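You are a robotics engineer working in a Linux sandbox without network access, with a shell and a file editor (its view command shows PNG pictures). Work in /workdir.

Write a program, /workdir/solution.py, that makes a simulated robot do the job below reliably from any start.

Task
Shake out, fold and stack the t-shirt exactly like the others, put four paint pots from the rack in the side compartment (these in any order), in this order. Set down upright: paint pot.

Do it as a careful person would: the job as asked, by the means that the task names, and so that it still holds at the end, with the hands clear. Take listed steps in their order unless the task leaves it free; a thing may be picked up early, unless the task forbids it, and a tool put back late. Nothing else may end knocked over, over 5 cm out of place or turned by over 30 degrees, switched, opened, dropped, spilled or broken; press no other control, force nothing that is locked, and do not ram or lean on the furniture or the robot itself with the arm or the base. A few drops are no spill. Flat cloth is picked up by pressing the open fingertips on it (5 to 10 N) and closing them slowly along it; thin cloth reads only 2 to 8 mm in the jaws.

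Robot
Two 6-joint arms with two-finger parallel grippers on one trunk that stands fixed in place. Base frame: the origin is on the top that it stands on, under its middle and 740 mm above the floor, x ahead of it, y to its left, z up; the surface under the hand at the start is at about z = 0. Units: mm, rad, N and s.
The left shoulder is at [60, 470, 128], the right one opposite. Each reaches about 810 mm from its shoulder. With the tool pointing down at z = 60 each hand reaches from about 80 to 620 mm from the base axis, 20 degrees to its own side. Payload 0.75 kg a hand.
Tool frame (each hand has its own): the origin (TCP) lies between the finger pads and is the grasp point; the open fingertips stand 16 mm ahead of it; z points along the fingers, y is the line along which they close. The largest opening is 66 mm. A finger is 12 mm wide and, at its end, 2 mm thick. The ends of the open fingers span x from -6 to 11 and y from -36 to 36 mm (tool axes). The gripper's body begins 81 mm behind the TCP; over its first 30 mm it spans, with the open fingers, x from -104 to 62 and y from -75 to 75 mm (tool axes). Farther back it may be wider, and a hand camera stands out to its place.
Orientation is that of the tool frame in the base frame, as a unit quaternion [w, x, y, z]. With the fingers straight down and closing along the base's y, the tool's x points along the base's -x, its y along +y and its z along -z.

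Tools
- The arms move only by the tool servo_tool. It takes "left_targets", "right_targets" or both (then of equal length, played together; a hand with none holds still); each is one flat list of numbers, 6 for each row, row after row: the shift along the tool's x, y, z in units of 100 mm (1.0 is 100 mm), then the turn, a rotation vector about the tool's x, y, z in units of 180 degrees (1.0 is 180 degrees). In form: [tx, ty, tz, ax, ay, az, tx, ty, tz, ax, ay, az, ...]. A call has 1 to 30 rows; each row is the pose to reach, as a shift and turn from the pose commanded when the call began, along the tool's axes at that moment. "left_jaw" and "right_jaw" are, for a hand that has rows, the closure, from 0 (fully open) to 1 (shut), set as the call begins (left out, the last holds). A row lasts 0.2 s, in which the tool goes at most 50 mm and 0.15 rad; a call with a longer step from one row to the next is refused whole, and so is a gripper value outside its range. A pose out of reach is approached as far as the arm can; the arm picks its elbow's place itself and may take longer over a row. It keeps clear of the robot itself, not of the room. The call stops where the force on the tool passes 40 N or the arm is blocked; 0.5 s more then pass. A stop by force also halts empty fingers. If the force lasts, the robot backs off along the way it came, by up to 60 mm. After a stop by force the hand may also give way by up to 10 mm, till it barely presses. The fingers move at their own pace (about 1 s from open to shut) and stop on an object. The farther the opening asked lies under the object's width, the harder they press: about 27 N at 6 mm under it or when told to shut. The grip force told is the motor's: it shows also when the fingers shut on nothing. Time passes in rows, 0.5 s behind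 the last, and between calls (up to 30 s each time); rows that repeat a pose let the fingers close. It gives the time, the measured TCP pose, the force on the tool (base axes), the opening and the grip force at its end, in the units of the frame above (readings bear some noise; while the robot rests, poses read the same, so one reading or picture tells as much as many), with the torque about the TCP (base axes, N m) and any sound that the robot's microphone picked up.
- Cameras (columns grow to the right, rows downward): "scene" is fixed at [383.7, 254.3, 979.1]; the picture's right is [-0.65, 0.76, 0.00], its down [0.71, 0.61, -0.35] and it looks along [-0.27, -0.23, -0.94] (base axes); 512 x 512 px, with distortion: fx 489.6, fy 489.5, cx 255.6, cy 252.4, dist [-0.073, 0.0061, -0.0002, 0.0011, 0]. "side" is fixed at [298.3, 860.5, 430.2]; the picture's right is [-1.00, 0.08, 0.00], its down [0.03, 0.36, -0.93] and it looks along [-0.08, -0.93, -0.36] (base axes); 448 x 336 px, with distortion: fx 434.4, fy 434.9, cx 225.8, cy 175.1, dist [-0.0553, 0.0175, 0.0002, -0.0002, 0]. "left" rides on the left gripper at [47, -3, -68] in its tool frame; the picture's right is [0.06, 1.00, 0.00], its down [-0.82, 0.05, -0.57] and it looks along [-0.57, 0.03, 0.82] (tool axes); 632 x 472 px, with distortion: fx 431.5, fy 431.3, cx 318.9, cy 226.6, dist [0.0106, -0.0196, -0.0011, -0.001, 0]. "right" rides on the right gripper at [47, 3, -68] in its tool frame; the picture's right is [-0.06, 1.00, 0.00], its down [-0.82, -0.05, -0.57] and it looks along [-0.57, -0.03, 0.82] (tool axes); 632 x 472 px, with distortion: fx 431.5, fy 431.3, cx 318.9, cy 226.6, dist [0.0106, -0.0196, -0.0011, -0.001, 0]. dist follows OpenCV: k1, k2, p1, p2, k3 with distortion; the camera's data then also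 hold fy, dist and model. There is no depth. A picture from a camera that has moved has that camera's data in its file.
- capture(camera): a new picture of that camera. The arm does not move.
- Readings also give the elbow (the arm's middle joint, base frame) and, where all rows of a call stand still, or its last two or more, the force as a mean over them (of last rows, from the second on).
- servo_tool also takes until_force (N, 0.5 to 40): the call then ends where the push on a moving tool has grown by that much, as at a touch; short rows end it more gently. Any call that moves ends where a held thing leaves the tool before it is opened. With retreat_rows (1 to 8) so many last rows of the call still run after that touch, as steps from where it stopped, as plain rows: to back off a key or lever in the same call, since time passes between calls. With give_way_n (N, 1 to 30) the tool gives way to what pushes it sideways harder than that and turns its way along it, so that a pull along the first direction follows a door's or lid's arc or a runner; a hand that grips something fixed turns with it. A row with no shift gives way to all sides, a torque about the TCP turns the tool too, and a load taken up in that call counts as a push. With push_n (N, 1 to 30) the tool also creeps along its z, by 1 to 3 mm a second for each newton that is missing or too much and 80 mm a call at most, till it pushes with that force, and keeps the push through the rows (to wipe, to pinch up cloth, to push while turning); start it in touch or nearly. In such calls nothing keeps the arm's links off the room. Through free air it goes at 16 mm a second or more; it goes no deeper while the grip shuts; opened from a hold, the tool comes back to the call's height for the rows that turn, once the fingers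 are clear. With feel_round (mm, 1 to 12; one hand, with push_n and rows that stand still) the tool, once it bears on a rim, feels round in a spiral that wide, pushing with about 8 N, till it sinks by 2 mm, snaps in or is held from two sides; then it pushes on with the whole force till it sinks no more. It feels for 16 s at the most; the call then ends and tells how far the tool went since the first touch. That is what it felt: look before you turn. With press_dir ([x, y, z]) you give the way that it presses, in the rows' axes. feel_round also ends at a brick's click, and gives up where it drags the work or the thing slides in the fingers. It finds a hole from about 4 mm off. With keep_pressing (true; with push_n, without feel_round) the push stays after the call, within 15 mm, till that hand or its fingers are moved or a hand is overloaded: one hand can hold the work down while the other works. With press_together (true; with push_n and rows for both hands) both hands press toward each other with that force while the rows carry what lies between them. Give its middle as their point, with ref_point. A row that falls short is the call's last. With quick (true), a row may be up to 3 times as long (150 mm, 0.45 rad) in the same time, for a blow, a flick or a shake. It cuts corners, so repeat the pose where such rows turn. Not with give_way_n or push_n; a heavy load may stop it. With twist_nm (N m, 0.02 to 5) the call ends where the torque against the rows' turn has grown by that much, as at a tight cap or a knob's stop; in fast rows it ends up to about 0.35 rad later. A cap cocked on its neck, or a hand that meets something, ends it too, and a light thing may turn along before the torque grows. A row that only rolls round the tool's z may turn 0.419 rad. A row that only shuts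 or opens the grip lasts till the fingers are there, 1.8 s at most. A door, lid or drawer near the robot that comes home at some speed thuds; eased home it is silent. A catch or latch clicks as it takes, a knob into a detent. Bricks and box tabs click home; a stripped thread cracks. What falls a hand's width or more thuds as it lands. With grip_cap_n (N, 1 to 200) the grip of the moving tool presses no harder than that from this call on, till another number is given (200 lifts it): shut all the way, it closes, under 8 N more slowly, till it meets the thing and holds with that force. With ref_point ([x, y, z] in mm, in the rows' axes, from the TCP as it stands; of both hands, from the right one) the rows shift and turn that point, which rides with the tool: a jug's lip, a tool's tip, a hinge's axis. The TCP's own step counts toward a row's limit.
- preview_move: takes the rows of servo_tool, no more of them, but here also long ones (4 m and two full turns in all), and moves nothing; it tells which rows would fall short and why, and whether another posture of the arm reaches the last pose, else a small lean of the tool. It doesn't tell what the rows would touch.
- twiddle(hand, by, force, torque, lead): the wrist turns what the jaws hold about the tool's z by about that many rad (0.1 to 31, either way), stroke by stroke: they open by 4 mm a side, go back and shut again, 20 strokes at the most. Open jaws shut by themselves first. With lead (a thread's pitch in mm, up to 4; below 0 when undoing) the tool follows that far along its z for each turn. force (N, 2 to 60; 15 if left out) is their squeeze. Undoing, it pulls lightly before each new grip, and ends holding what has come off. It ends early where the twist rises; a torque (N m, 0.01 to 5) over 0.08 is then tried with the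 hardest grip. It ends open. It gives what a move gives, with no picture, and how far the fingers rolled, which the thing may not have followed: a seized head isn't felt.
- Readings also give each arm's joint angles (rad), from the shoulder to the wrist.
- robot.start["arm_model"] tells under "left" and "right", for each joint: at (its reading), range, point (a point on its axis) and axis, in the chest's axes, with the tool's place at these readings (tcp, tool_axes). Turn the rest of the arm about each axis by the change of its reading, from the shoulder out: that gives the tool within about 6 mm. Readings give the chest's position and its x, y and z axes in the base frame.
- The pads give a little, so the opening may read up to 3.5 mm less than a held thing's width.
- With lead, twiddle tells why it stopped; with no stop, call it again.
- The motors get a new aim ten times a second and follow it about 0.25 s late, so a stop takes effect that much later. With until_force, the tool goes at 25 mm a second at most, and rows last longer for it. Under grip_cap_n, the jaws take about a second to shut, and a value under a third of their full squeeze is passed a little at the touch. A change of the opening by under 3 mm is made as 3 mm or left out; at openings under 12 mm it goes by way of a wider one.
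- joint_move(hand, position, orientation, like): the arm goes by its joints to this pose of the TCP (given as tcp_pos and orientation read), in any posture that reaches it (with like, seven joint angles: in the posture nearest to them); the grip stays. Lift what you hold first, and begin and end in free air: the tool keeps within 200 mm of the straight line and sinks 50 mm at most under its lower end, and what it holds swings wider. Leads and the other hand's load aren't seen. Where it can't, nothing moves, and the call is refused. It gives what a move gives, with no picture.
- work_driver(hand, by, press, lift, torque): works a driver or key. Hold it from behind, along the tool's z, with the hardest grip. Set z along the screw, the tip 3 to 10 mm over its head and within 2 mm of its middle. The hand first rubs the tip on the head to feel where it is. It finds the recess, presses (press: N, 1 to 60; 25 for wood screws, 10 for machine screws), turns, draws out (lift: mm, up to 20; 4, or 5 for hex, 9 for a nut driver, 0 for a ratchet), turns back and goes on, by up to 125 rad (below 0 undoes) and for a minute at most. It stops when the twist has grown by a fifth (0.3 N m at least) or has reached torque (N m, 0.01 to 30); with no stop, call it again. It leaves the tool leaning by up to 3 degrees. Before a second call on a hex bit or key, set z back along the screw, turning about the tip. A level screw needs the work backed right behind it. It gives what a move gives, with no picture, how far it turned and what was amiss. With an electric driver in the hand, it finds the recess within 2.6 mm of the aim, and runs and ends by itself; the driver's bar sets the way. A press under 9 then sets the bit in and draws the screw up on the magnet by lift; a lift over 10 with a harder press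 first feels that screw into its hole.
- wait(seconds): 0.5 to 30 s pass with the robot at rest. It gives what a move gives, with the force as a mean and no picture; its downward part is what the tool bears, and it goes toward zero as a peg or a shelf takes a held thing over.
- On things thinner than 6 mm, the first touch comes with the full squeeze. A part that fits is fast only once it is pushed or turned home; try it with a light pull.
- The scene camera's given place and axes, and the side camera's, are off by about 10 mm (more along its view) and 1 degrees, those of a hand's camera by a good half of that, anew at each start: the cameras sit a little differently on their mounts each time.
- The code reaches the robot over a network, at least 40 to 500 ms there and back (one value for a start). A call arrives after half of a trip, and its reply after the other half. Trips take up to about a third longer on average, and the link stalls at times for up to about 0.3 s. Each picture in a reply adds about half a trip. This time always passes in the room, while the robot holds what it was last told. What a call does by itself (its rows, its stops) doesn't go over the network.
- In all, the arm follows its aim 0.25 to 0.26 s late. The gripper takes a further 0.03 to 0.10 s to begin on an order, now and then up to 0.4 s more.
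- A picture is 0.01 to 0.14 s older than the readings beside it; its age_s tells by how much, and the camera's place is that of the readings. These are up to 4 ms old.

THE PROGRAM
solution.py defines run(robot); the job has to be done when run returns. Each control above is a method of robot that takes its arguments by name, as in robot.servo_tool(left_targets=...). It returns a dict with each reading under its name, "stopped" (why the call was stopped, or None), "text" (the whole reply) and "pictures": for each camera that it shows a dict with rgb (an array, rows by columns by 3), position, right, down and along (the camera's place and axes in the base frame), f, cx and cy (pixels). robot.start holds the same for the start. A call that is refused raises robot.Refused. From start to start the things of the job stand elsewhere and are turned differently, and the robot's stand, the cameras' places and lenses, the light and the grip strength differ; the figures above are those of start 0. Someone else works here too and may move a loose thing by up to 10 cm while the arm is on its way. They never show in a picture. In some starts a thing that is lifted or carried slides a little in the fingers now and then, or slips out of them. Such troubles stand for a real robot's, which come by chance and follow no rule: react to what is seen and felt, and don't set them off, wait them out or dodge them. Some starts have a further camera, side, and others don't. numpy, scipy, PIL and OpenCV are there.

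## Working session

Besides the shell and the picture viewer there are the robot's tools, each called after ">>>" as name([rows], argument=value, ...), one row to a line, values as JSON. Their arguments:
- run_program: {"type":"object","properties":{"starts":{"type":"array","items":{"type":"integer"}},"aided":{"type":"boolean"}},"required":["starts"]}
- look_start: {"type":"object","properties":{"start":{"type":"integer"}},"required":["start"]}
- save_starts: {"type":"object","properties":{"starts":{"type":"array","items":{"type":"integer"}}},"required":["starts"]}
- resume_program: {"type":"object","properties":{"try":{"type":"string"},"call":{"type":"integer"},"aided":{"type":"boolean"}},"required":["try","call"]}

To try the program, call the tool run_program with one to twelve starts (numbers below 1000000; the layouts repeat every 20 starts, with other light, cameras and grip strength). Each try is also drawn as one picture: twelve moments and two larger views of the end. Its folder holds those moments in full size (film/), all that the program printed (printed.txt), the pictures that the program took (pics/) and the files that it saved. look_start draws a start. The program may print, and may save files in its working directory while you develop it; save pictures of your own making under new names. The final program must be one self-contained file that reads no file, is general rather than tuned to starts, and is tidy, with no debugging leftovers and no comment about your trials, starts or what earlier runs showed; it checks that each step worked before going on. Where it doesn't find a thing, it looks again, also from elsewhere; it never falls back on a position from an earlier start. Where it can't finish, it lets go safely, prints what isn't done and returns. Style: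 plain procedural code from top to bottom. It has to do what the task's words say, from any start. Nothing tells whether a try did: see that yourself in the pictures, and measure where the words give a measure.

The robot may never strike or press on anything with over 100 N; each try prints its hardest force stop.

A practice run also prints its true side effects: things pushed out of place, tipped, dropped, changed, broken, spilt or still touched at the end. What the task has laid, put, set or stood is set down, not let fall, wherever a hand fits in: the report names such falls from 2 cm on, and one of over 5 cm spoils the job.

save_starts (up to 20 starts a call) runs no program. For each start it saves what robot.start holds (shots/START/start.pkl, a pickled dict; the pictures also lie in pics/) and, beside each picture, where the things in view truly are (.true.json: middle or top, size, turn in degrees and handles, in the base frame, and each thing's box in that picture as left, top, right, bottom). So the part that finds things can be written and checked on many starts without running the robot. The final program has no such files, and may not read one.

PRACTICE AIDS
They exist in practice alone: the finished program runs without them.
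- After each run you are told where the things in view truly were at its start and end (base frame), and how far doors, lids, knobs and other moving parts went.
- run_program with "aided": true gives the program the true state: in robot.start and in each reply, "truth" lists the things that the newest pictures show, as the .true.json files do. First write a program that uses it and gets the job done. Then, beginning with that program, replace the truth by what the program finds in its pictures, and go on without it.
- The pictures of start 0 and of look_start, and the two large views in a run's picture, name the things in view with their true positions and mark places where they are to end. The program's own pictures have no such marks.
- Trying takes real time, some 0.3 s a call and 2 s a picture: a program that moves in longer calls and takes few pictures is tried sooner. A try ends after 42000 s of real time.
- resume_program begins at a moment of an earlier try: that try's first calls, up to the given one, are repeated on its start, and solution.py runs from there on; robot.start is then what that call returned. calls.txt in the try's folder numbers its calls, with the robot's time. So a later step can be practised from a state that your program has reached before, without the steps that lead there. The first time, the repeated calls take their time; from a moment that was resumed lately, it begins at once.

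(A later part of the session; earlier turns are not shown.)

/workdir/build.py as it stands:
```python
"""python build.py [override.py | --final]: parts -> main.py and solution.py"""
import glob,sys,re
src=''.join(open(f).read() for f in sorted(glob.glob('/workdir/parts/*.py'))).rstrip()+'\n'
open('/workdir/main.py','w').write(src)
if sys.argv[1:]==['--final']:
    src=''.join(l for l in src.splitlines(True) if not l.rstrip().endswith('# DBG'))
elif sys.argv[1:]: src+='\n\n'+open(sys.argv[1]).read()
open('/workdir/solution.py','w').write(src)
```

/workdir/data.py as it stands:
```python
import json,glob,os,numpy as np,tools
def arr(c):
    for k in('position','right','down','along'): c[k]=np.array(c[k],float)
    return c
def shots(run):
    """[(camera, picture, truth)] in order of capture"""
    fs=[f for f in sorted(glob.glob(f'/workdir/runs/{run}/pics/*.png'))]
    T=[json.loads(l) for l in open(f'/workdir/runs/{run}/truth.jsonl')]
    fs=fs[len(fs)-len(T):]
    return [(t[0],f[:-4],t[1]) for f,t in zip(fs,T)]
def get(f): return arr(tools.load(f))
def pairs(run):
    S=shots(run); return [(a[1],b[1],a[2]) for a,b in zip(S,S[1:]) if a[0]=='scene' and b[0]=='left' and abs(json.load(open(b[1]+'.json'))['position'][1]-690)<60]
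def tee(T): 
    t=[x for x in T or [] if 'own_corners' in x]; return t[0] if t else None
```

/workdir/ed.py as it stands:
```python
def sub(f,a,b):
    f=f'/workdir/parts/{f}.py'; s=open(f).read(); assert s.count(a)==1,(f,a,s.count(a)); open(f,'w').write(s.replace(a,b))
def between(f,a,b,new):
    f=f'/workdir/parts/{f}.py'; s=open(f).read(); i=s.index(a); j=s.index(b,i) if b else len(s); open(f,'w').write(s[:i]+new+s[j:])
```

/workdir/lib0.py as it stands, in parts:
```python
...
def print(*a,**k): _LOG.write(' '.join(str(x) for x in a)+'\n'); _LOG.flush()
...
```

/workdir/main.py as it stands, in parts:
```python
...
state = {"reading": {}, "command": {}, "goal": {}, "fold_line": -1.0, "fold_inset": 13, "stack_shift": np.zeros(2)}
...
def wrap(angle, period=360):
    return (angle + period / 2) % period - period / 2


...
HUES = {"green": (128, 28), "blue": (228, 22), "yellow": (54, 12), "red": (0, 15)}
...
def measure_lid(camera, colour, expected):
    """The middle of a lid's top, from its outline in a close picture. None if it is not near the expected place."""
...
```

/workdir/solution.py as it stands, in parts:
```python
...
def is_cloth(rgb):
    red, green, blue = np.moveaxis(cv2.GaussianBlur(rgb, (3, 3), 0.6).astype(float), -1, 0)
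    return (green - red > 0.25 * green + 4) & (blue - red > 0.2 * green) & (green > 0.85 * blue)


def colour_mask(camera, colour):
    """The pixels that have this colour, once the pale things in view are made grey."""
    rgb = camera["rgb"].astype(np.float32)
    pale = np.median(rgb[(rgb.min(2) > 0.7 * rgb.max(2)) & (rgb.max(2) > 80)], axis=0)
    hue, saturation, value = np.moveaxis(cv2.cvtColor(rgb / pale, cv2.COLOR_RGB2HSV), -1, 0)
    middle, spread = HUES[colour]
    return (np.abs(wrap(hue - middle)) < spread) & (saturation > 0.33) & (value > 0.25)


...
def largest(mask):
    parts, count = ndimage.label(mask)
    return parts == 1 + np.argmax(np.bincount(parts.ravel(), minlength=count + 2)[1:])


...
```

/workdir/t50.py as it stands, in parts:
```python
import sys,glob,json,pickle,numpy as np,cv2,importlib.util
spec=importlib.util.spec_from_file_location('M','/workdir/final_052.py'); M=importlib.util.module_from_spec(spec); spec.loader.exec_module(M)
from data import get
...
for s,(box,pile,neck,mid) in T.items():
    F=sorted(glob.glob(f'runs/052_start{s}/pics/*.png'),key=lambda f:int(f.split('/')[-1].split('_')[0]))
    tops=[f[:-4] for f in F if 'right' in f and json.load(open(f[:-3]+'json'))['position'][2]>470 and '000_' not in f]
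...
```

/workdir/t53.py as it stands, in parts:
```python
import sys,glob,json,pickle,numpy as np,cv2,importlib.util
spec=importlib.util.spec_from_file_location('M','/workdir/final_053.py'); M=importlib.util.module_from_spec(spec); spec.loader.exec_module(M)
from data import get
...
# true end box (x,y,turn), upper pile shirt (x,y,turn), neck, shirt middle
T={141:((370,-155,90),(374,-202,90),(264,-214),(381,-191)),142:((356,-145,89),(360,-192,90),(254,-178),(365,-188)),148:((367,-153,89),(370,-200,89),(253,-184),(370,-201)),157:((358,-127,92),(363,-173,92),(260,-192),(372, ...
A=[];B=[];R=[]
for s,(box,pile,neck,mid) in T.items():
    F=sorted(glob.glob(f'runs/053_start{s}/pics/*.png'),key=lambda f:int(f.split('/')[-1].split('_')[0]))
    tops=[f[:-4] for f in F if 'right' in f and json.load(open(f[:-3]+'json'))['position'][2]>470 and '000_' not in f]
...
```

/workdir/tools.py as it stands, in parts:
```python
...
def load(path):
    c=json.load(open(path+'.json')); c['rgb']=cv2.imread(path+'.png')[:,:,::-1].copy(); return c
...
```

```bash
cd /workdir && python - <<'E'
import re
s=open('t50.py').read()
s=s.replace('final_052','final_053').replace('052_start','053_start')
a=s.index('T={'); b=s.index('A=[]')
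s=s[:a]+"T={141:((370,-155,90),(374,-202,90),(264,-214),(381,-191)),142:((356,-145,89),(360,-192,90),(254,-178),(365,-188)),148:((367,-153,89),(370,-200,89),(253,-184),(370,-201)),157:((358,-127,92),(363,-173,92),(260,-192),(372,-174))}\n"+s[b:]
open('t53.py','w').write(s)
E
python t53.py; grep -n "def look" -A14 parts/e_motion.py
```

```text
141 redone beyond pile near/collar [-1  8] far/fold [12 -8] size [226 244] [0.83 0.46 0.32 1.1  0.6  0.05 1.52 2.97]
141 final beyond pile near/collar [12 -2] far/fold [-9  6] size [218 248] [0.83 0.17 0.14 0.34 0.27 0.08 0.38 0.26] true neck [  11 -110] mid [-11   7]
142 redone beyond pile near/collar [-2  9] far/fold [ 12 -11] size [225 241] [0.86 0.44 0.07 0.56 0.4  0.06 0.78 0.36]
142 final beyond pile near/collar [4 2] far/fold [ 1 -4] size [221 242] [0.32 0.27 0.28 0.02 0.01 0.3  0.99 0.35] true neck [ -14 -106] mid [-3  5]
148 redone beyond pile near/collar [ 1 13] far/fold [  3 -15] size [219 242] [0.91 0.18 0.18 0.63 0.07 0.06 1.02 0.41]
148 final beyond pile near/collar [-2  3] far/fold [ 2 -6] size [214 240] [ 0.23 -0.    0.    0.63  0.03  0.07  0.76  0.36] true neck [ -13 -117] mid [0 0]
157 final beyond pile near/collar [-2  0] far/fold [-3 -2] size [208 241] [ 0.02 -0.1   0.36  0.72  0.06  0.38  0.82  0.29] true neck [  15 -103] mid [1 8]
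23:def look(camera):
24-    picture = call("capture", camera=camera)["pictures"][camera]
25-    return corrected(picture, state["scene_fix"]) if camera == "scene" else picture
26-
27-
28-def tcp(hand):
29-    return np.array(state["reading"][hand + "_tcp_pos"], float)
30-
31-
32-def tool_axes(hand):
33-    return Rotation.from_quat(np.roll(state["reading"][hand + "_orientation"], -1)).as_matrix()
34-
35-
36-def force(hand):
37-    return np.array(state["reading"][hand + "_contact_force"], float)
```

```bash
cd /workdir && python -c "
import cv2,numpy as np
a=cv2.imread('v/a.png');b=cv2.imread('v/b.png');cv2.imwrite('v/ab.png',np.vstack([a,b]))"
```

```text
(no output)
```

View /workdir/v/ab.png

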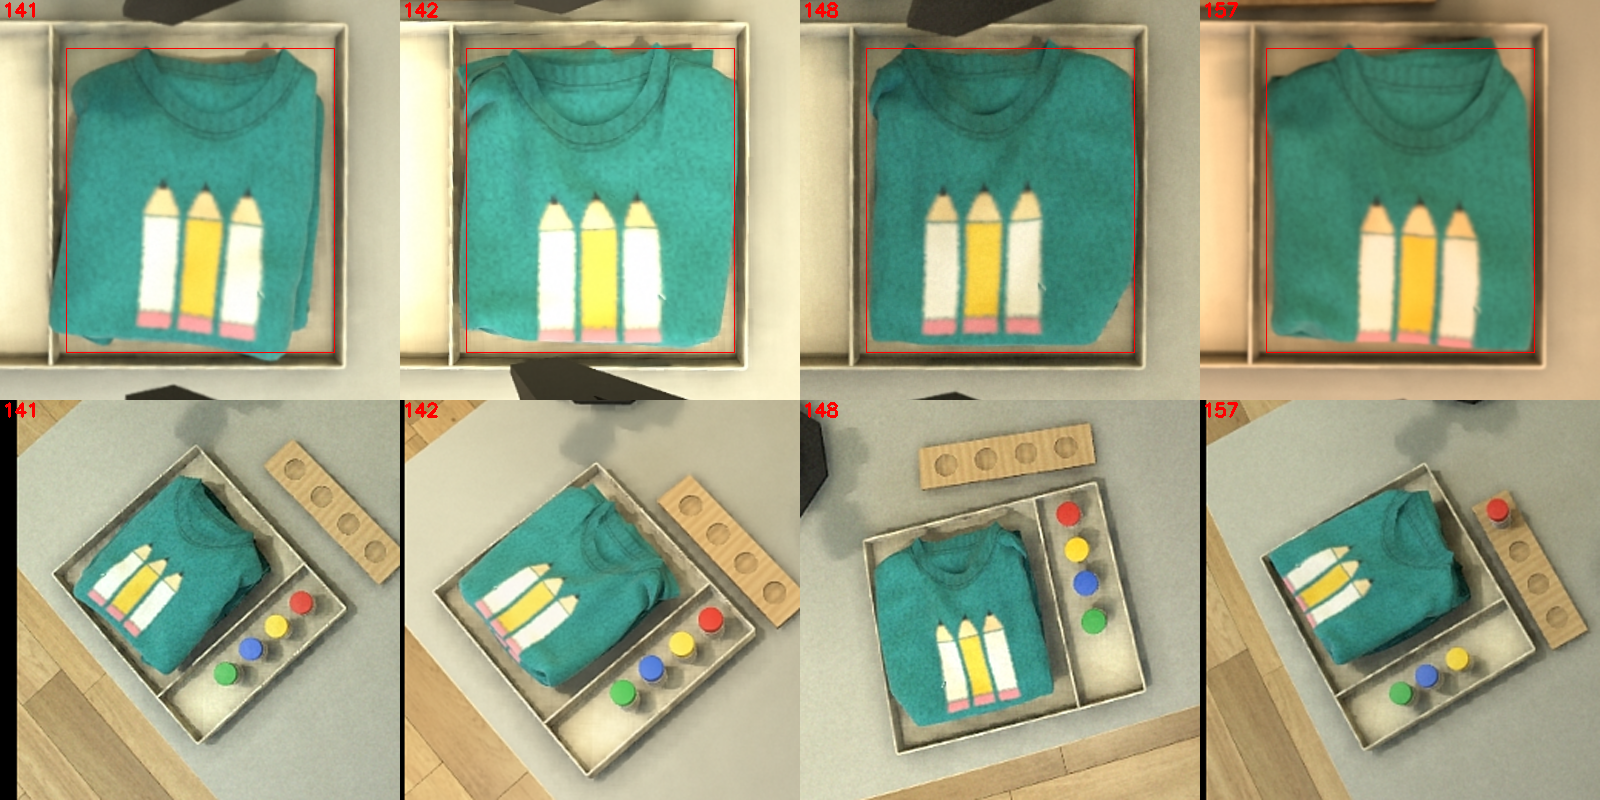

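```bash
cd /workdir && cat > t54.py <<'E'
import glob,json,numpy as np,cv2,warnings,sys,solution as M
from data import get
warnings.simplefilter('ignore')
old=M.colour_mask
def make(q):
    def colour_mask(camera, colour):
        rgb = camera["rgb"].astype(np.float32)
        bright = rgb[rgb.max(2) >= min(81, np.median(rgb.max(2)))]
        paleness = bright.min(1) / np.maximum(bright.max(1),1)
        pale = np.median(bright[paleness >= min(0.7, np.percentile(paleness, q))], axis=0)
        hue, saturation, value = np.moveaxis(cv2.cvtColor(rgb / pale, cv2.COLOR_RGB2HSV), -1, 0)
        middle, spread = M.HUES[colour]
        M.state['pale']=pale; M.state['share']=(paleness>.7).mean()
        return (np.abs(M.wrap(hue - middle)) < spread) & (saturation > 0.33) & (value > 0.25)
    return colour_mask
V={'old':old,'q90':make(90),'q80':make(80)}
casts={'none':(1,1,1),'warm':(1.1,1,.87),'cool':(.88,1,1.12),'green':(.92,1.06,.92)}
from collections import Counter
ok=Counter(); n=0; dev={k:[] for k in V}; shares=[]
dirs=sorted(glob.glob('runs/05[23]_start*'))
for d in dirs:
    if not glob.glob(d+'/pics'): continue
    F=[f[:-4] for f in sorted(glob.glob(d+'/pics/*right.png'),key=lambda f:int(f.split('/')[-1].split('_')[0]))]
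    for f in F:
        p=json.load(open(f+'.json'))['position']
        if p[2]>175 or p[0]>250: continue
        c=get(f)
        # expected lid: under the TCP
        R=np.array([c['right'],c['down'],c['along']]); T=np.array([[-0.06,1,0],[-.82,-.05,-.57],[-.57,-.03,.82]])
        tool=R.T@T; t=np.array(c['position'])-tool@[47,3,-68]
        e=np.r_[t[:2],M.POT_HEIGHT+5]
        M.colour_mask=V['q90']
        res={k:M.measure_lid(c,k,e) for k in M.HUES}; res={k:v for k,v in res.items() if v is not None}
        if not res: print('none',f,np.int32(t)); continue
        col=min(res,key=lambda k:np.linalg.norm(res[k]-e)); ref=res[col]; n+=1; shares.append(M.state['share'])
        for cn,g in casts.items():
            if cn!='none' and n%3: continue
            cc=dict(c,rgb=np.clip(c['rgb']*np.array(g),0,255).astype(np.uint8)); ok[cn,'n']+=1
            for k,v in V.items():
                M.colour_mask=v; r=M.measure_lid(cc,col,e)
                good=r is not None and np.abs(r-ref).max()<2.5; ok[cn,k]+=good
                if cn=='none' and r is not None: dev[k].append(np.abs(r-ref).max())
                if not good and k!='old': print(f,col,cn,k,None if r is None else np.round(r-ref,1),M.state['pale'])
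print(n,sorted(ok.items())); print({k:np.round(np.percentile(v,[50,99,100]),2) for k,v in dev.items()}); print(np.round(np.percentile(shares,[0,5,10,25,50]),2))
E
time timeout 560 python t54.py
```

```text
none runs/052_start134/pics/729_right [281   1  80]
none runs/052_start135/pics/475_right [259 -23  81]
none runs/052_start136/pics/365_right [256  -6  80]
none runs/052_start138/pics/989_right [261  -1  78]
none runs/052_start140/pics/233_right [271  -6  82]
none runs/052_start144/pics/581_right [249 -21  79]
none runs/052_start145/pics/298_right [259   8  80]
none runs/052_start146/pics/332_right [259 -25  81]
none runs/052_start151/pics/295_right [275 -21  78]
none runs/052_start152/pics/749_right [283 -17  81]
none runs/052_start152/pics/767_right [235 -21  81]
none runs/053_start141/pics/402_right [267 -31  78]
none runs/053_start148/pics/726_right [265 -22  79]
250 [(('cool', 'n'), 83), (('cool', 'old'), np.int64(83)), (('cool', 'q80'), np.int64(83)), (('cool', 'q90'), np.int64(83)), (('green', 'n'), 83), (('green', 'old'), np.int64(81)), (('green', 'q80'), np.int64(83)), (('green', 'q90'), np.int64(83)), (('none', 'n'), 250), (('none', 'old'), np.int64(243)), (('none', 'q80'), np.int64(250)), (('none', 'q90'), np.int64(250)), (('warm', 'n'), 83), (('warm', 'old'), np.int64(66)), (('warm', 'q80'), np.int64(83)), (('warm', 'q90'), np.int64(83))]
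{'old': array([0.  , 1.14, 1.63]), 'q90': array([0., 0., 0.]), 'q80': array([0.  , 0.24, 0.5 ])}
[0.   0.   0.01 0.46 0.59]
real	3m46.320s
user	4m44.373s
sys	0m11.640s
```

```bash
cd /workdir && python - <<'E'
from ed import *
sub('c_shirt','''    """The pixels that have this colour, once the pale things in view are made grey."""
    rgb = camera["rgb"].astype(np.float32)
    pale = np.median(rgb[(rgb.min(2) > 0.7 * rgb.max(2)) & (rgb.max(2) > 80)], axis=0)
''','''    """The pixels that have this colour, once the palest things in view are made grey."""
    rgb = np.maximum(camera["rgb"], 1).astype(np.float32)
    bright = rgb[rgb.max(2) >= min(81, np.median(rgb.max(2)))]
    paleness = bright.min(1) / bright.max(1)
    pale = np.median(bright[paleness >= min(0.7, np.percentile(paleness, 85))], axis=0)
''')
E
python build.py --final && python lint.py; diff solution.py final_053.py
cat > t55.py <<'E'
import glob,json,numpy as np,cv2,solution as M
from data import get
rows=[]
for d in sorted(glob.glob('runs/05[0123]_start*')+glob.glob('runs/040_start*')):
    F=sorted(glob.glob(d+'/pics/*.png'),key=lambda f:int(f.split('/')[-1].split('_')[0]))
    for cam in ('scene','left','right'):
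        G=[f[:-4] for f in F if cam in f and (cam=='scene' or json.load(open(f[:-3]+'json'))['position'][2]>330)]
        for f in G[::max(1,len(G)//2)]:
            c=get(f); r,g,b=np.moveaxis(cv2.GaussianBlur(c['rgb'],(3,3),.6).astype(float),-1,0)
            wide=M.ndimage.binary_erosion(M.ndimage.binary_closing((g-r>.15*g+3)&(b>r)&(g>.75*b)&(g>40)),iterations=4)
            if wide.sum()<2000: continue
            wide=M.largest(wide)
            rows.append((f,M.is_cloth(c['rgb'])[wide].mean(),np.percentile(((g-r-4)/g)[wide],5),np.percentile(((b-r)/g)[wide],5),np.percentile((g/b)[wide],5)))
for k in (1,2,3,4):
    print('worst by',k)
    for r in sorted(rows,key=lambda r:r[k])[:5]: print('  ',r[0],np.round(r[1:],3))
print(len(rows),np.round(np.percentile([r[1:] for r in rows],[5,50,95],axis=0),3))
E
time python t55.py 2>/dev/null
```

```text
unused top: ['run'] dups []
[]
181,185c181,183
<     """The pixels that have this colour, once the palest things in view are made grey."""
<     rgb = np.maximum(camera["rgb"], 1).astype(np.float32)
<     bright = rgb[rgb.max(2) >= min(81, np.median(rgb.max(2)))]
<     paleness = bright.min(1) / bright.max(1)
<     pale = np.median(bright[paleness >= min(0.7, np.percentile(paleness, 85))], axis=0)
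---
>     """The pixels that have this colour, once the pale things in view are made grey."""
>     rgb = camera["rgb"].astype(np.float32)
>     pale = np.median(rgb[(rgb.min(2) > 0.7 * rgb.max(2)) & (rgb.max(2) > 80)], axis=0)
worst by 1
   runs/052_start147/pics/007_left [0.969 0.367 0.232 1.053]
   runs/050_start119/pics/007_left [0.979 0.364 0.264 1.065]
   runs/050_start114/pics/006_left [0.98  0.356 0.26  1.053]
   runs/051_start139/pics/007_left [0.984 0.39  0.273 1.072]
   runs/051_start127/pics/007_left [0.985 0.379 0.266 1.031]
worst by 2
   runs/050_start114/pics/006_left [0.98  0.356 0.26  1.053]
   runs/050_start119/pics/284_left [0.995 0.362 0.264 1.084]
   runs/050_start119/pics/007_left [0.979 0.364 0.264 1.065]
   runs/052_start147/pics/007_left [0.969 0.367 0.232 1.053]
   runs/051_start123/pics/000_left [0.988 0.375 0.288 1.076]
worst by 3
   runs/052_start147/pics/007_left [0.969 0.367 0.232 1.053]
   runs/050_start114/pics/006_left [0.98  0.356 0.26  1.053]
   runs/050_start119/pics/007_left [0.979 0.364 0.264 1.065]
   runs/050_start119/pics/284_left [0.995 0.362 0.264 1.084]
   runs/051_start127/pics/007_left [0.985 0.379 0.266 1.031]
worst by 4
   runs/052_start152/pics/007_left [1.    0.443 0.441 0.952]
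   runs/052_start144/pics/007_left [0.999 0.431 0.386 0.968]
   runs/050_start116/pics/007_left [1.    0.411 0.393 0.973]
   runs/050_start117/pics/007_left [1.    0.42  0.383 0.975]
   runs/051_start131/pics/000_scene [1.    0.457 0.449 0.975]
265 [[0.992 0.392 0.295 1.01 ]
 [1.    0.487 0.4   1.057]
 [1.    0.538 0.492 1.115]]
real	0m9.513s
user	0m7.136s
sys	0m0.623s
```

```bash
cd /workdir && grep -n '"rgb"' solution.py && sed -n 1,148p parts/d_box.py
```

```text
117:    return np.log(camera["rgb"].mean(2) + 10)
182:    rgb = np.maximum(camera["rgb"], 1).astype(np.float32)
193:    cloth = ndimage.binary_opening(is_cloth(camera["rgb"]))
194:    light = camera["rgb"].mean(2)
384:    cloth = sample(scene, is_cloth(scene["rgb"]) * 1.0, at_height(GRID, 30.0), outside=0.0) > 0.5
482:    light = sample(camera, np.log(camera["rgb"][..., 1] + 10.0), points, outside=0.0)
544:    light = camera["rgb"].max(2)
# ---------------------------------------------------------------- seeing the pile, the box and the pots

PILE_HALF, PILE_IN_BOX, PILE_TOP = np.array([107.5, 122.0]), np.array([47.0, 4.0]), 45.0
BOX_HALF, BOX_RIM, DIVIDER = np.array([171.0, 146.0]), 30.0, -79.5
COMPARTMENT, COMPARTMENT_HALF = np.array([-125.25, 0]), np.array([45.75, 146.0])
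POT_RADIUS, POT_HEIGHT = 16.5, 48.0
CORNERS = np.array([[1, 1], [1, -1], [-1, -1], [-1, 1]])


def find_pile(scene):
    """The pile's frame: its middle, heading from the collar toward the fold. None if it is hidden."""
    cloth = sample(scene, is_cloth(scene["rgb"]) * 1.0, at_height(GRID, 30.0), outside=0.0) > 0.5
    cloth &= GRID[..., 1] < 30
    cloth = largest(ndimage.binary_opening(ndimage.binary_closing(cloth, iterations=2), iterations=2))
    if area(cloth) < 25000:
        return None
    middle, size, angle = cv2.minAreaRect(GRID[cloth].astype(np.float32))
    if not all(195 < side < 290 for side in size):
        return None
    sides = traced(PILE_HALF * CORNERS)
    sides = sides[np.min(np.abs(sides) - PILE_HALF, axis=1) < -25]
    return refine(cloth, np.ones_like(cloth), sides, np.r_[middle, wrap(angle, 90)])


def rim_lines():
    """Points along the box's rim and divider in its own frame, and the direction toward the pile at each."""
    steps = np.linspace(-0.9, 0.9, 25)
    lines = [np.c_[across + 0 * steps, BOX_HALF[1] * steps] for across in (-BOX_HALF[0], DIVIDER, BOX_HALF[0])]
    lines += [np.c_[BOX_HALF[0] * steps, along + 0 * steps] for along in (-BOX_HALF[1], BOX_HALF[1])]
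    return np.vstack(lines), np.repeat([[1, 0], [1, 0], [-1, 0], [0, 1], [0, -1]], len(steps), axis=0)


RIM_LINES = rim_lines()


def rim_steps(camera, light, frame, lines=RIM_LINES):
    """By how much the box's rim in this frame is brighter than what lies inside it and outside it."""
    points, inward = lines
    points = at_height(placed(frame, [points + k * inward for k in (4, 0, -4)]), BOX_RIM)
    inner, on, outer = sample(camera, light, points)
    return on - inner, on - outer


def bare_light(camera):
    """A picture's brightness, left out where cloth or the robot is seen."""
    return np.where(ndimage.binary_dilation(classify(camera) >= 0), np.nan, brightness(camera))


def rim_score(camera):
    """A function that tells how well a frame of the box lies on its bright rim and divider."""
    light = brightness(camera)
    return lambda frame: np.nan_to_num(np.clip(np.minimum(*rim_steps(camera, light, frame)), -0.05, 0.15)).mean()


def find_box(scene, pile):
    """The frame of the box round the pile; its side compartment lies at negative across."""
    def near_pile(x, y, angle):
        return np.r_[placed(np.r_[pile[:2] + [x, y], angle], -PILE_IN_BOX), angle]

    score, shifts = rim_score(scene), np.arange(-10, 11, 2)
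    return max((near_pile(x, y, pile[2] + turn) for x in shifts for y in shifts for turn in np.arange(-8, 8.1, 0.75)),
               key=score)


def pile_frame():
    return np.r_[placed(state["box"], PILE_IN_BOX), state["box"][2]]


def gap_to_box(points):
    return np.linalg.norm(np.maximum(np.abs(local(state["box"], points)) - BOX_HALF, 0), axis=-1)


def track_box(scene):
    """Updates the box's frame and the y of its wall beside the free table, if this picture shows them."""
    pile = find_pile(scene)
    frames = [] if pile is None else [find_box(scene, pile)]
    if "box" in state:
        frames.append(find_box(scene, pile_frame()))
    if frames:
        state["box"] = max(frames, key=rim_score(scene))
        state["wall"] = max(placed(state["box"], [-BOX_HALF[0], 100])[1], 20)
        log('BOX', state["box"], 'pile', pile, 'wall', state['wall'], round(rim_score(scene)(state["box"]), 3))  # DBG


def register_on_box(camera):
    """A hand camera above the box, corrected so that it sees the rim where the scene camera does."""
    light = bare_light(camera)
    turns = np.radians(np.arange(-6, 6.1, 0.15))
    steps = [np.outer(turns, np.r_[0, 0, 0, axis, 0]) for axis in axes(state["box"][2])]
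    steps += [np.outer(np.arange(-9, 10, 3), [0, 0, 1, 0, 0, 0]), np.outer(turns[::4] / 4, [0, 0, 0, 0, 0, 1])]

    def quality(fix):
        inner, outer = rim_steps(corrected(camera, fix), light, state["box"])
        score = np.nan_to_num(np.clip(inner, -0.1, 0.15)) + np.nan_to_num(np.clip(outer, -0.15, 0.1))
        return score.mean() - 0.5 * np.sum(fix[3:] ** 2)

    def improved(fix):
        for step in 2 * steps:
            fix = max(fix + step, key=quality)
        return fix

    guesses = [np.r_[0, 0, rise, 0, 0, turn] for rise in range(-30, 31, 6) for turn in turns[1::13]]
    fix = max(map(improved, guesses), key=quality)
    state["last_fix"] = (fix[2], np.degrees(fix[3:]), round(quality(fix), 3))  # DBG
    return corrected(camera, fix)


def shadow_depths(camera, labels, pile):
    """How much darker than the cloth round them the top shirt's worst rumple and the worst crease by its fold are."""
    steps = np.arange(-160, 160, CELL)
    points = at_height(placed(pile, np.stack(np.meshgrid(steps, steps, indexing="ij"), -1)), PILE_TOP + 23)
    light = sample(camera, np.log(camera["rgb"][..., 1] + 10.0), points, outside=0.0)
    cloth = ndimage.binary_erosion(sample(camera, labels, points, outside=0.0) > 0.5, iterations=3)
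    spots, lines = (np.where(cloth, ndimage.grey_closing(light, size=size) - light, 0) for size in ((7, 7), (1, 7)))
    lines = ndimage.maximum_filter(lines[steps >= 0][:, steps >= -20], (1, 3))
    return (ndimage.uniform_filter(spots, 13).max() - np.median(spots[cloth]),
            ndimage.uniform_filter(lines, (13, 1), mode="constant").max())


def inspect_top(camera, pile):
    """From a picture taken above the pile: the top shirt's faults, as shares of what is allowed, and its offset."""
    points, labels = local(pile, GRID), classify(camera)
    edge, top = (sample(camera, labels, at_height(GRID, PILE_TOP + rise), outside=0.0) for rise in (10, 28))
    outline = points[largest(ndimage.binary_opening(edge > 0.5, iterations=2))]
    inside = np.all(np.abs(points) < PILE_HALF - [20, 22], axis=-1)
    printed = points[largest(ndimage.binary_closing(ndimage.binary_opening((top < -0.5) & inside), iterations=4))]
    if min(len(outline), len(printed)) < 500:
        return {"print hidden": np.inf}, np.zeros(2)
    tips = np.percentile(printed[:, 1], 0.5)
    pencils = printed[(printed[:, 1] > tips + 30) & (printed[:, 1] < tips + 85)]
    middle, slant = pencils[:, 0].mean(), np.polyfit(pencils[:, 1], pencils[:, 0], 1)[0]
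    rumple, crease = shadow_depths(camera, labels, pile)
    faults = {"sticks out": (np.abs(outline).max(0) - PILE_HALF).max() / 15,
              "too large": (np.ptp(outline, axis=0) - 2 * PILE_HALF).max() / 24,
              "length": abs(tips - PRINT_TO_NECK + PILE_HALF[1]) / 22,
              "off the middle": max(abs(middle), abs(middle - slant * PRINT_TO_NECK)) / 22,
              "askew": abs(slant) / 0.2,
              "bunched": abs(len(pencils) * CELL ** 2 / 55 - PRINT_WIDTH) / 12,
              "rumpled": rumple / 0.1,
              "creased": crease / 0.15}
    log('CHECK', np.round(list(faults.values()), 2).tolist(), 'out', np.int32(-outline.min(0) - PILE_HALF), np.int32(outline.max(0) - PILE_HALF), 'tips', round(tips), 'mid', round(middle), 'slant', round(slant, 2), 'offset', np.percentile(outline, [3, 97], axis=0).mean(0), state['last_fix'])  # DBG
    return faults, np.percentile(outline, [3, 97], axis=0).mean(0)


def compartment_offset(camera, box, slot):
    """How far across from its expected place a hand camera above a slot sees the side compartment, or None."""
    light = bare_light(camera)
    walls = np.array([[side * COMPARTMENT_HALF[0], along] for side in (-1, 1) for along in range(-60, 11, 5)])
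```

```bash
cd /workdir && cp solution.py final_054.py && rm -rf parts_054 && cp -r parts parts_054 && printf 'def stack_shirt():\n    return []\n' > o_skip.py && cat final_054.py > solution.py && printf '\n\n' >> solution.py && cat o_skip.py >> solution.py && python -c "import solution"; ls shots | wc -l; ls runs | tail -5; sed -n 1,22p parts/e_motion.py
```

```text
20
052_start152
053_start141
053_start142
053_start148
053_start157
# ---------------------------------------------------------------- moving the arms
# A hand's goal is (x, y, z, yaw, lean). It points down, tipped by lean toward its yaw, and further outward
# if it has to be to reach.

PARK = {"left": (400, 660, 340, -106, 0), "right": (280, -430, 280, 20, 0)}
BOX_OUTLOOKS = ((370, -185, 415, -90, -33), (330, -120, 400, -90, -33), (370, -250, 415, -90, -33))
TILTS = np.arange(0, 130, 0.5)


def call(name, **arguments):
    robot = state["robot"]
    try:
        reply = getattr(robot, name)(**arguments)
    except robot.Refused as refusal:
        for hand in HANDS:
            adopt_reading(hand)
        raise Setback(f"{name} was refused: {refusal}")
    state["reading"].update(reply)
    dbg.called(state, name, arguments, reply)  # DBG
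    return reply
```

>>> resume_program(try="053_start157", call=306)

```text
start 157: the program ran to its end; ended at 654 s after 92 calls; force stops 0; side effects: none; picture: runs/054_start157/film.png
truly, at the start (base frame, mm): teal t-shirt middle [322.0, 346.0, 30.0], its own corners (two of the hem, then the upper outer ends) [[371.0, 410.0, 2.0], [300.0, 367.0, 5.0], [248.0, 390.0, 1.0], [426.0, 363.0, 1.0]], the middle of its top edge [262.0, 265.0, 9.0], 18% lying open; paint pot middle [155.0, -50.0, 30.0], turned 90.0 degrees; side compartment top [355.0, 1.0, 4.0], turned 92.0 degrees; paint pot middle [155.0, -170.0, 30.0], turned 90.0 degrees; paint pot middle [155.0, 10.0, 30.0], turned 90.0 degrees; paint pot middle [155.0, -110.0, 30.0], turned 90.0 degrees; folded t-shirt middle [364.0, -171.0, 35.0], turned 92.0 degrees; gift box middle [359.0, -125.0, 15.0], turned 92.0 degrees; folded t-shirt middle [356.0, -175.0, 14.0], turned 91.0 degrees; rack middle [155.0, -80.0, 5.0], turned 90.0 degrees
truly, at the end (base frame, mm): teal t-shirt middle [371.0, -174.0, 57.0], its own corners (two of the hem, then the upper outer ends) [[243.0, -183.0, 46.0], [261.0, -134.0, 47.0], [355.0, -198.0, 58.0], [373.0, -136.0, 47.0]], the middle of its top edge [260.0, -192.0, 61.0], 27% lying open; paint pot middle [413.0, 7.0, 28.0], turned 0.0 degrees; side compartment top [354.0, -1.0, 4.0], turned 92.0 degrees; paint pot middle [361.0, 3.0, 28.0], turned -1.0 degrees; paint pot middle [313.0, -1.0, 28.0], turned -6.0 degrees; paint pot middle [256.0, -2.0, 28.0], turned -4.0 degrees; folded t-shirt middle [363.0, -173.0, 35.0], turned 92.0 degrees; folded t-shirt middle [355.0, -177.0, 14.0], turned 91.0 degrees; gift box middle [358.0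, -127.0, 15.0], turned 92.0 degrees
The t-shirt is stacked and the four pots are in the side compartment.
```

```bash
cd /workdir && python build.py --final && md5sum solution.py final_054.py && python lint.py; grep -c "DBG\|dbg\|open(\|np.save\|np.load" solution.py; grep -n "DBG\|dbg\|[^e]open(\|np.save\|np.load" solution.py; tail -8 solution.py; cat runs/054_start157/printed.txt
```

```text
e8e19a9736de07842fc243c2f8a1a0d7  solution.py
e8e19a9736de07842fc243c2f8a1a0d7  final_054.py
unused top: ['run'] dups []
[]
2
    except Setback as setback:
        print("Stopped:", setback)
        recover()
    undone = shirt + [f"the {colour} pot is not in the side compartment" for colour in pots]
    if undone:
        print("Not done:", "; ".join(undone))
    else:
        print("The t-shirt is stacked and the four pots are in the side compartment.")
The t-shirt is stacked and the four pots are in the side compartment.
```

View /workdir/runs/054_start157/film.png

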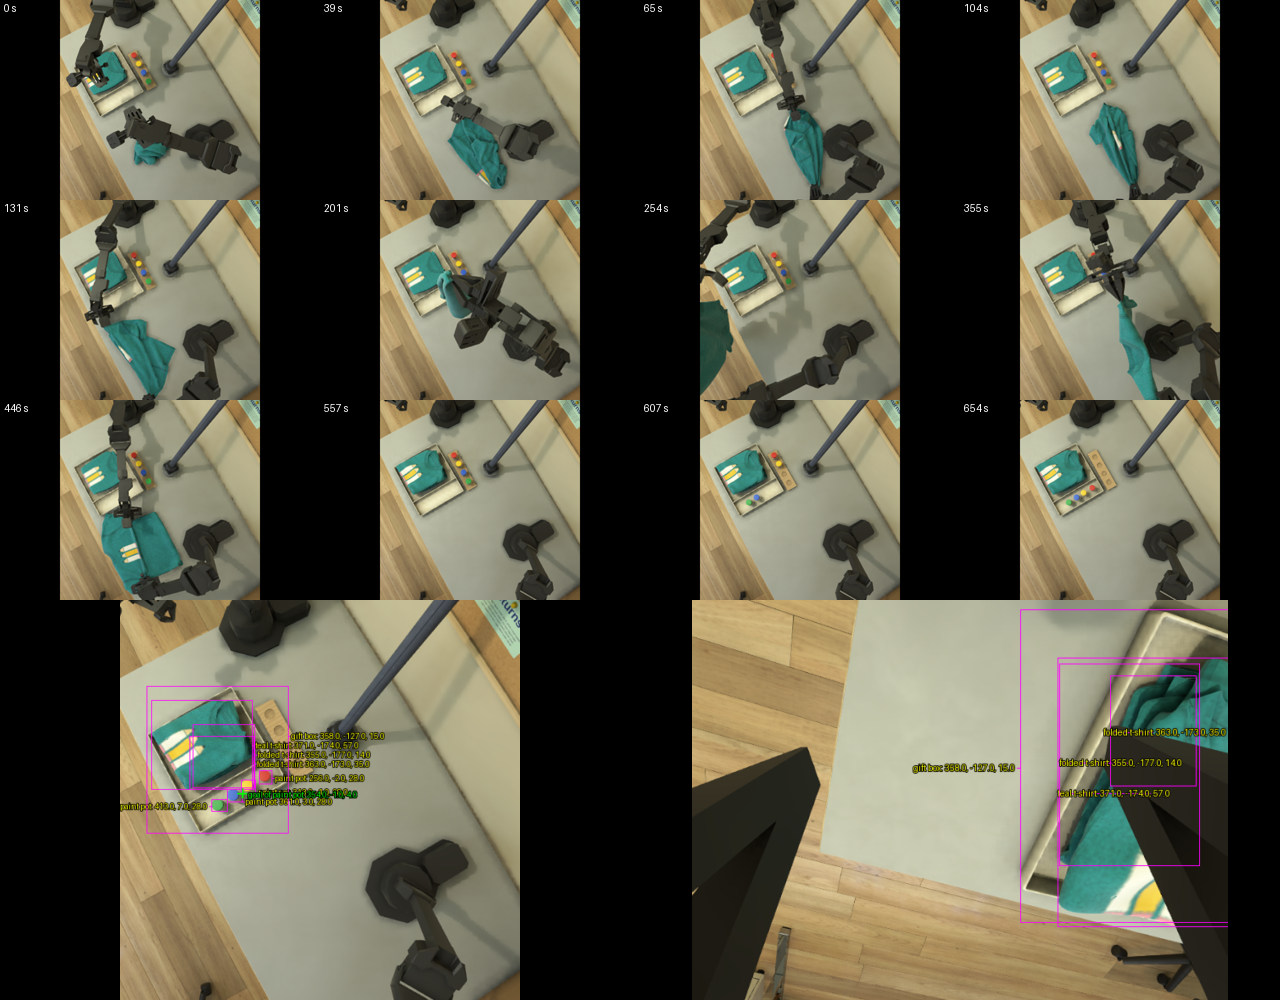

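```bash
mkdir -p /tmp/alone && cp /workdir/solution.py /tmp/alone/ && cd /tmp/alone && python -c "import solution; print(callable(solution.run))" && grep -c "^def stack_shirt" solution.py && grep -n "^import\|^from\|open(" solution.py && cmp solution.py /workdir/final_054.py && diff /workdir/final_053.py solution.py | grep -c '^[<>]'; wc -l solution.py
```

```text
True
1
5:import re
6:from itertools import product
8:import cv2
9:import numpy as np
10:from scipy import ndimage
11:from scipy.optimize import least_squares
12:from scipy.spatial.transform import Rotation
1155:def reopen(mask, frame, neck):
1239:    reopen(*measure_half())
8
1441 solution.py
```

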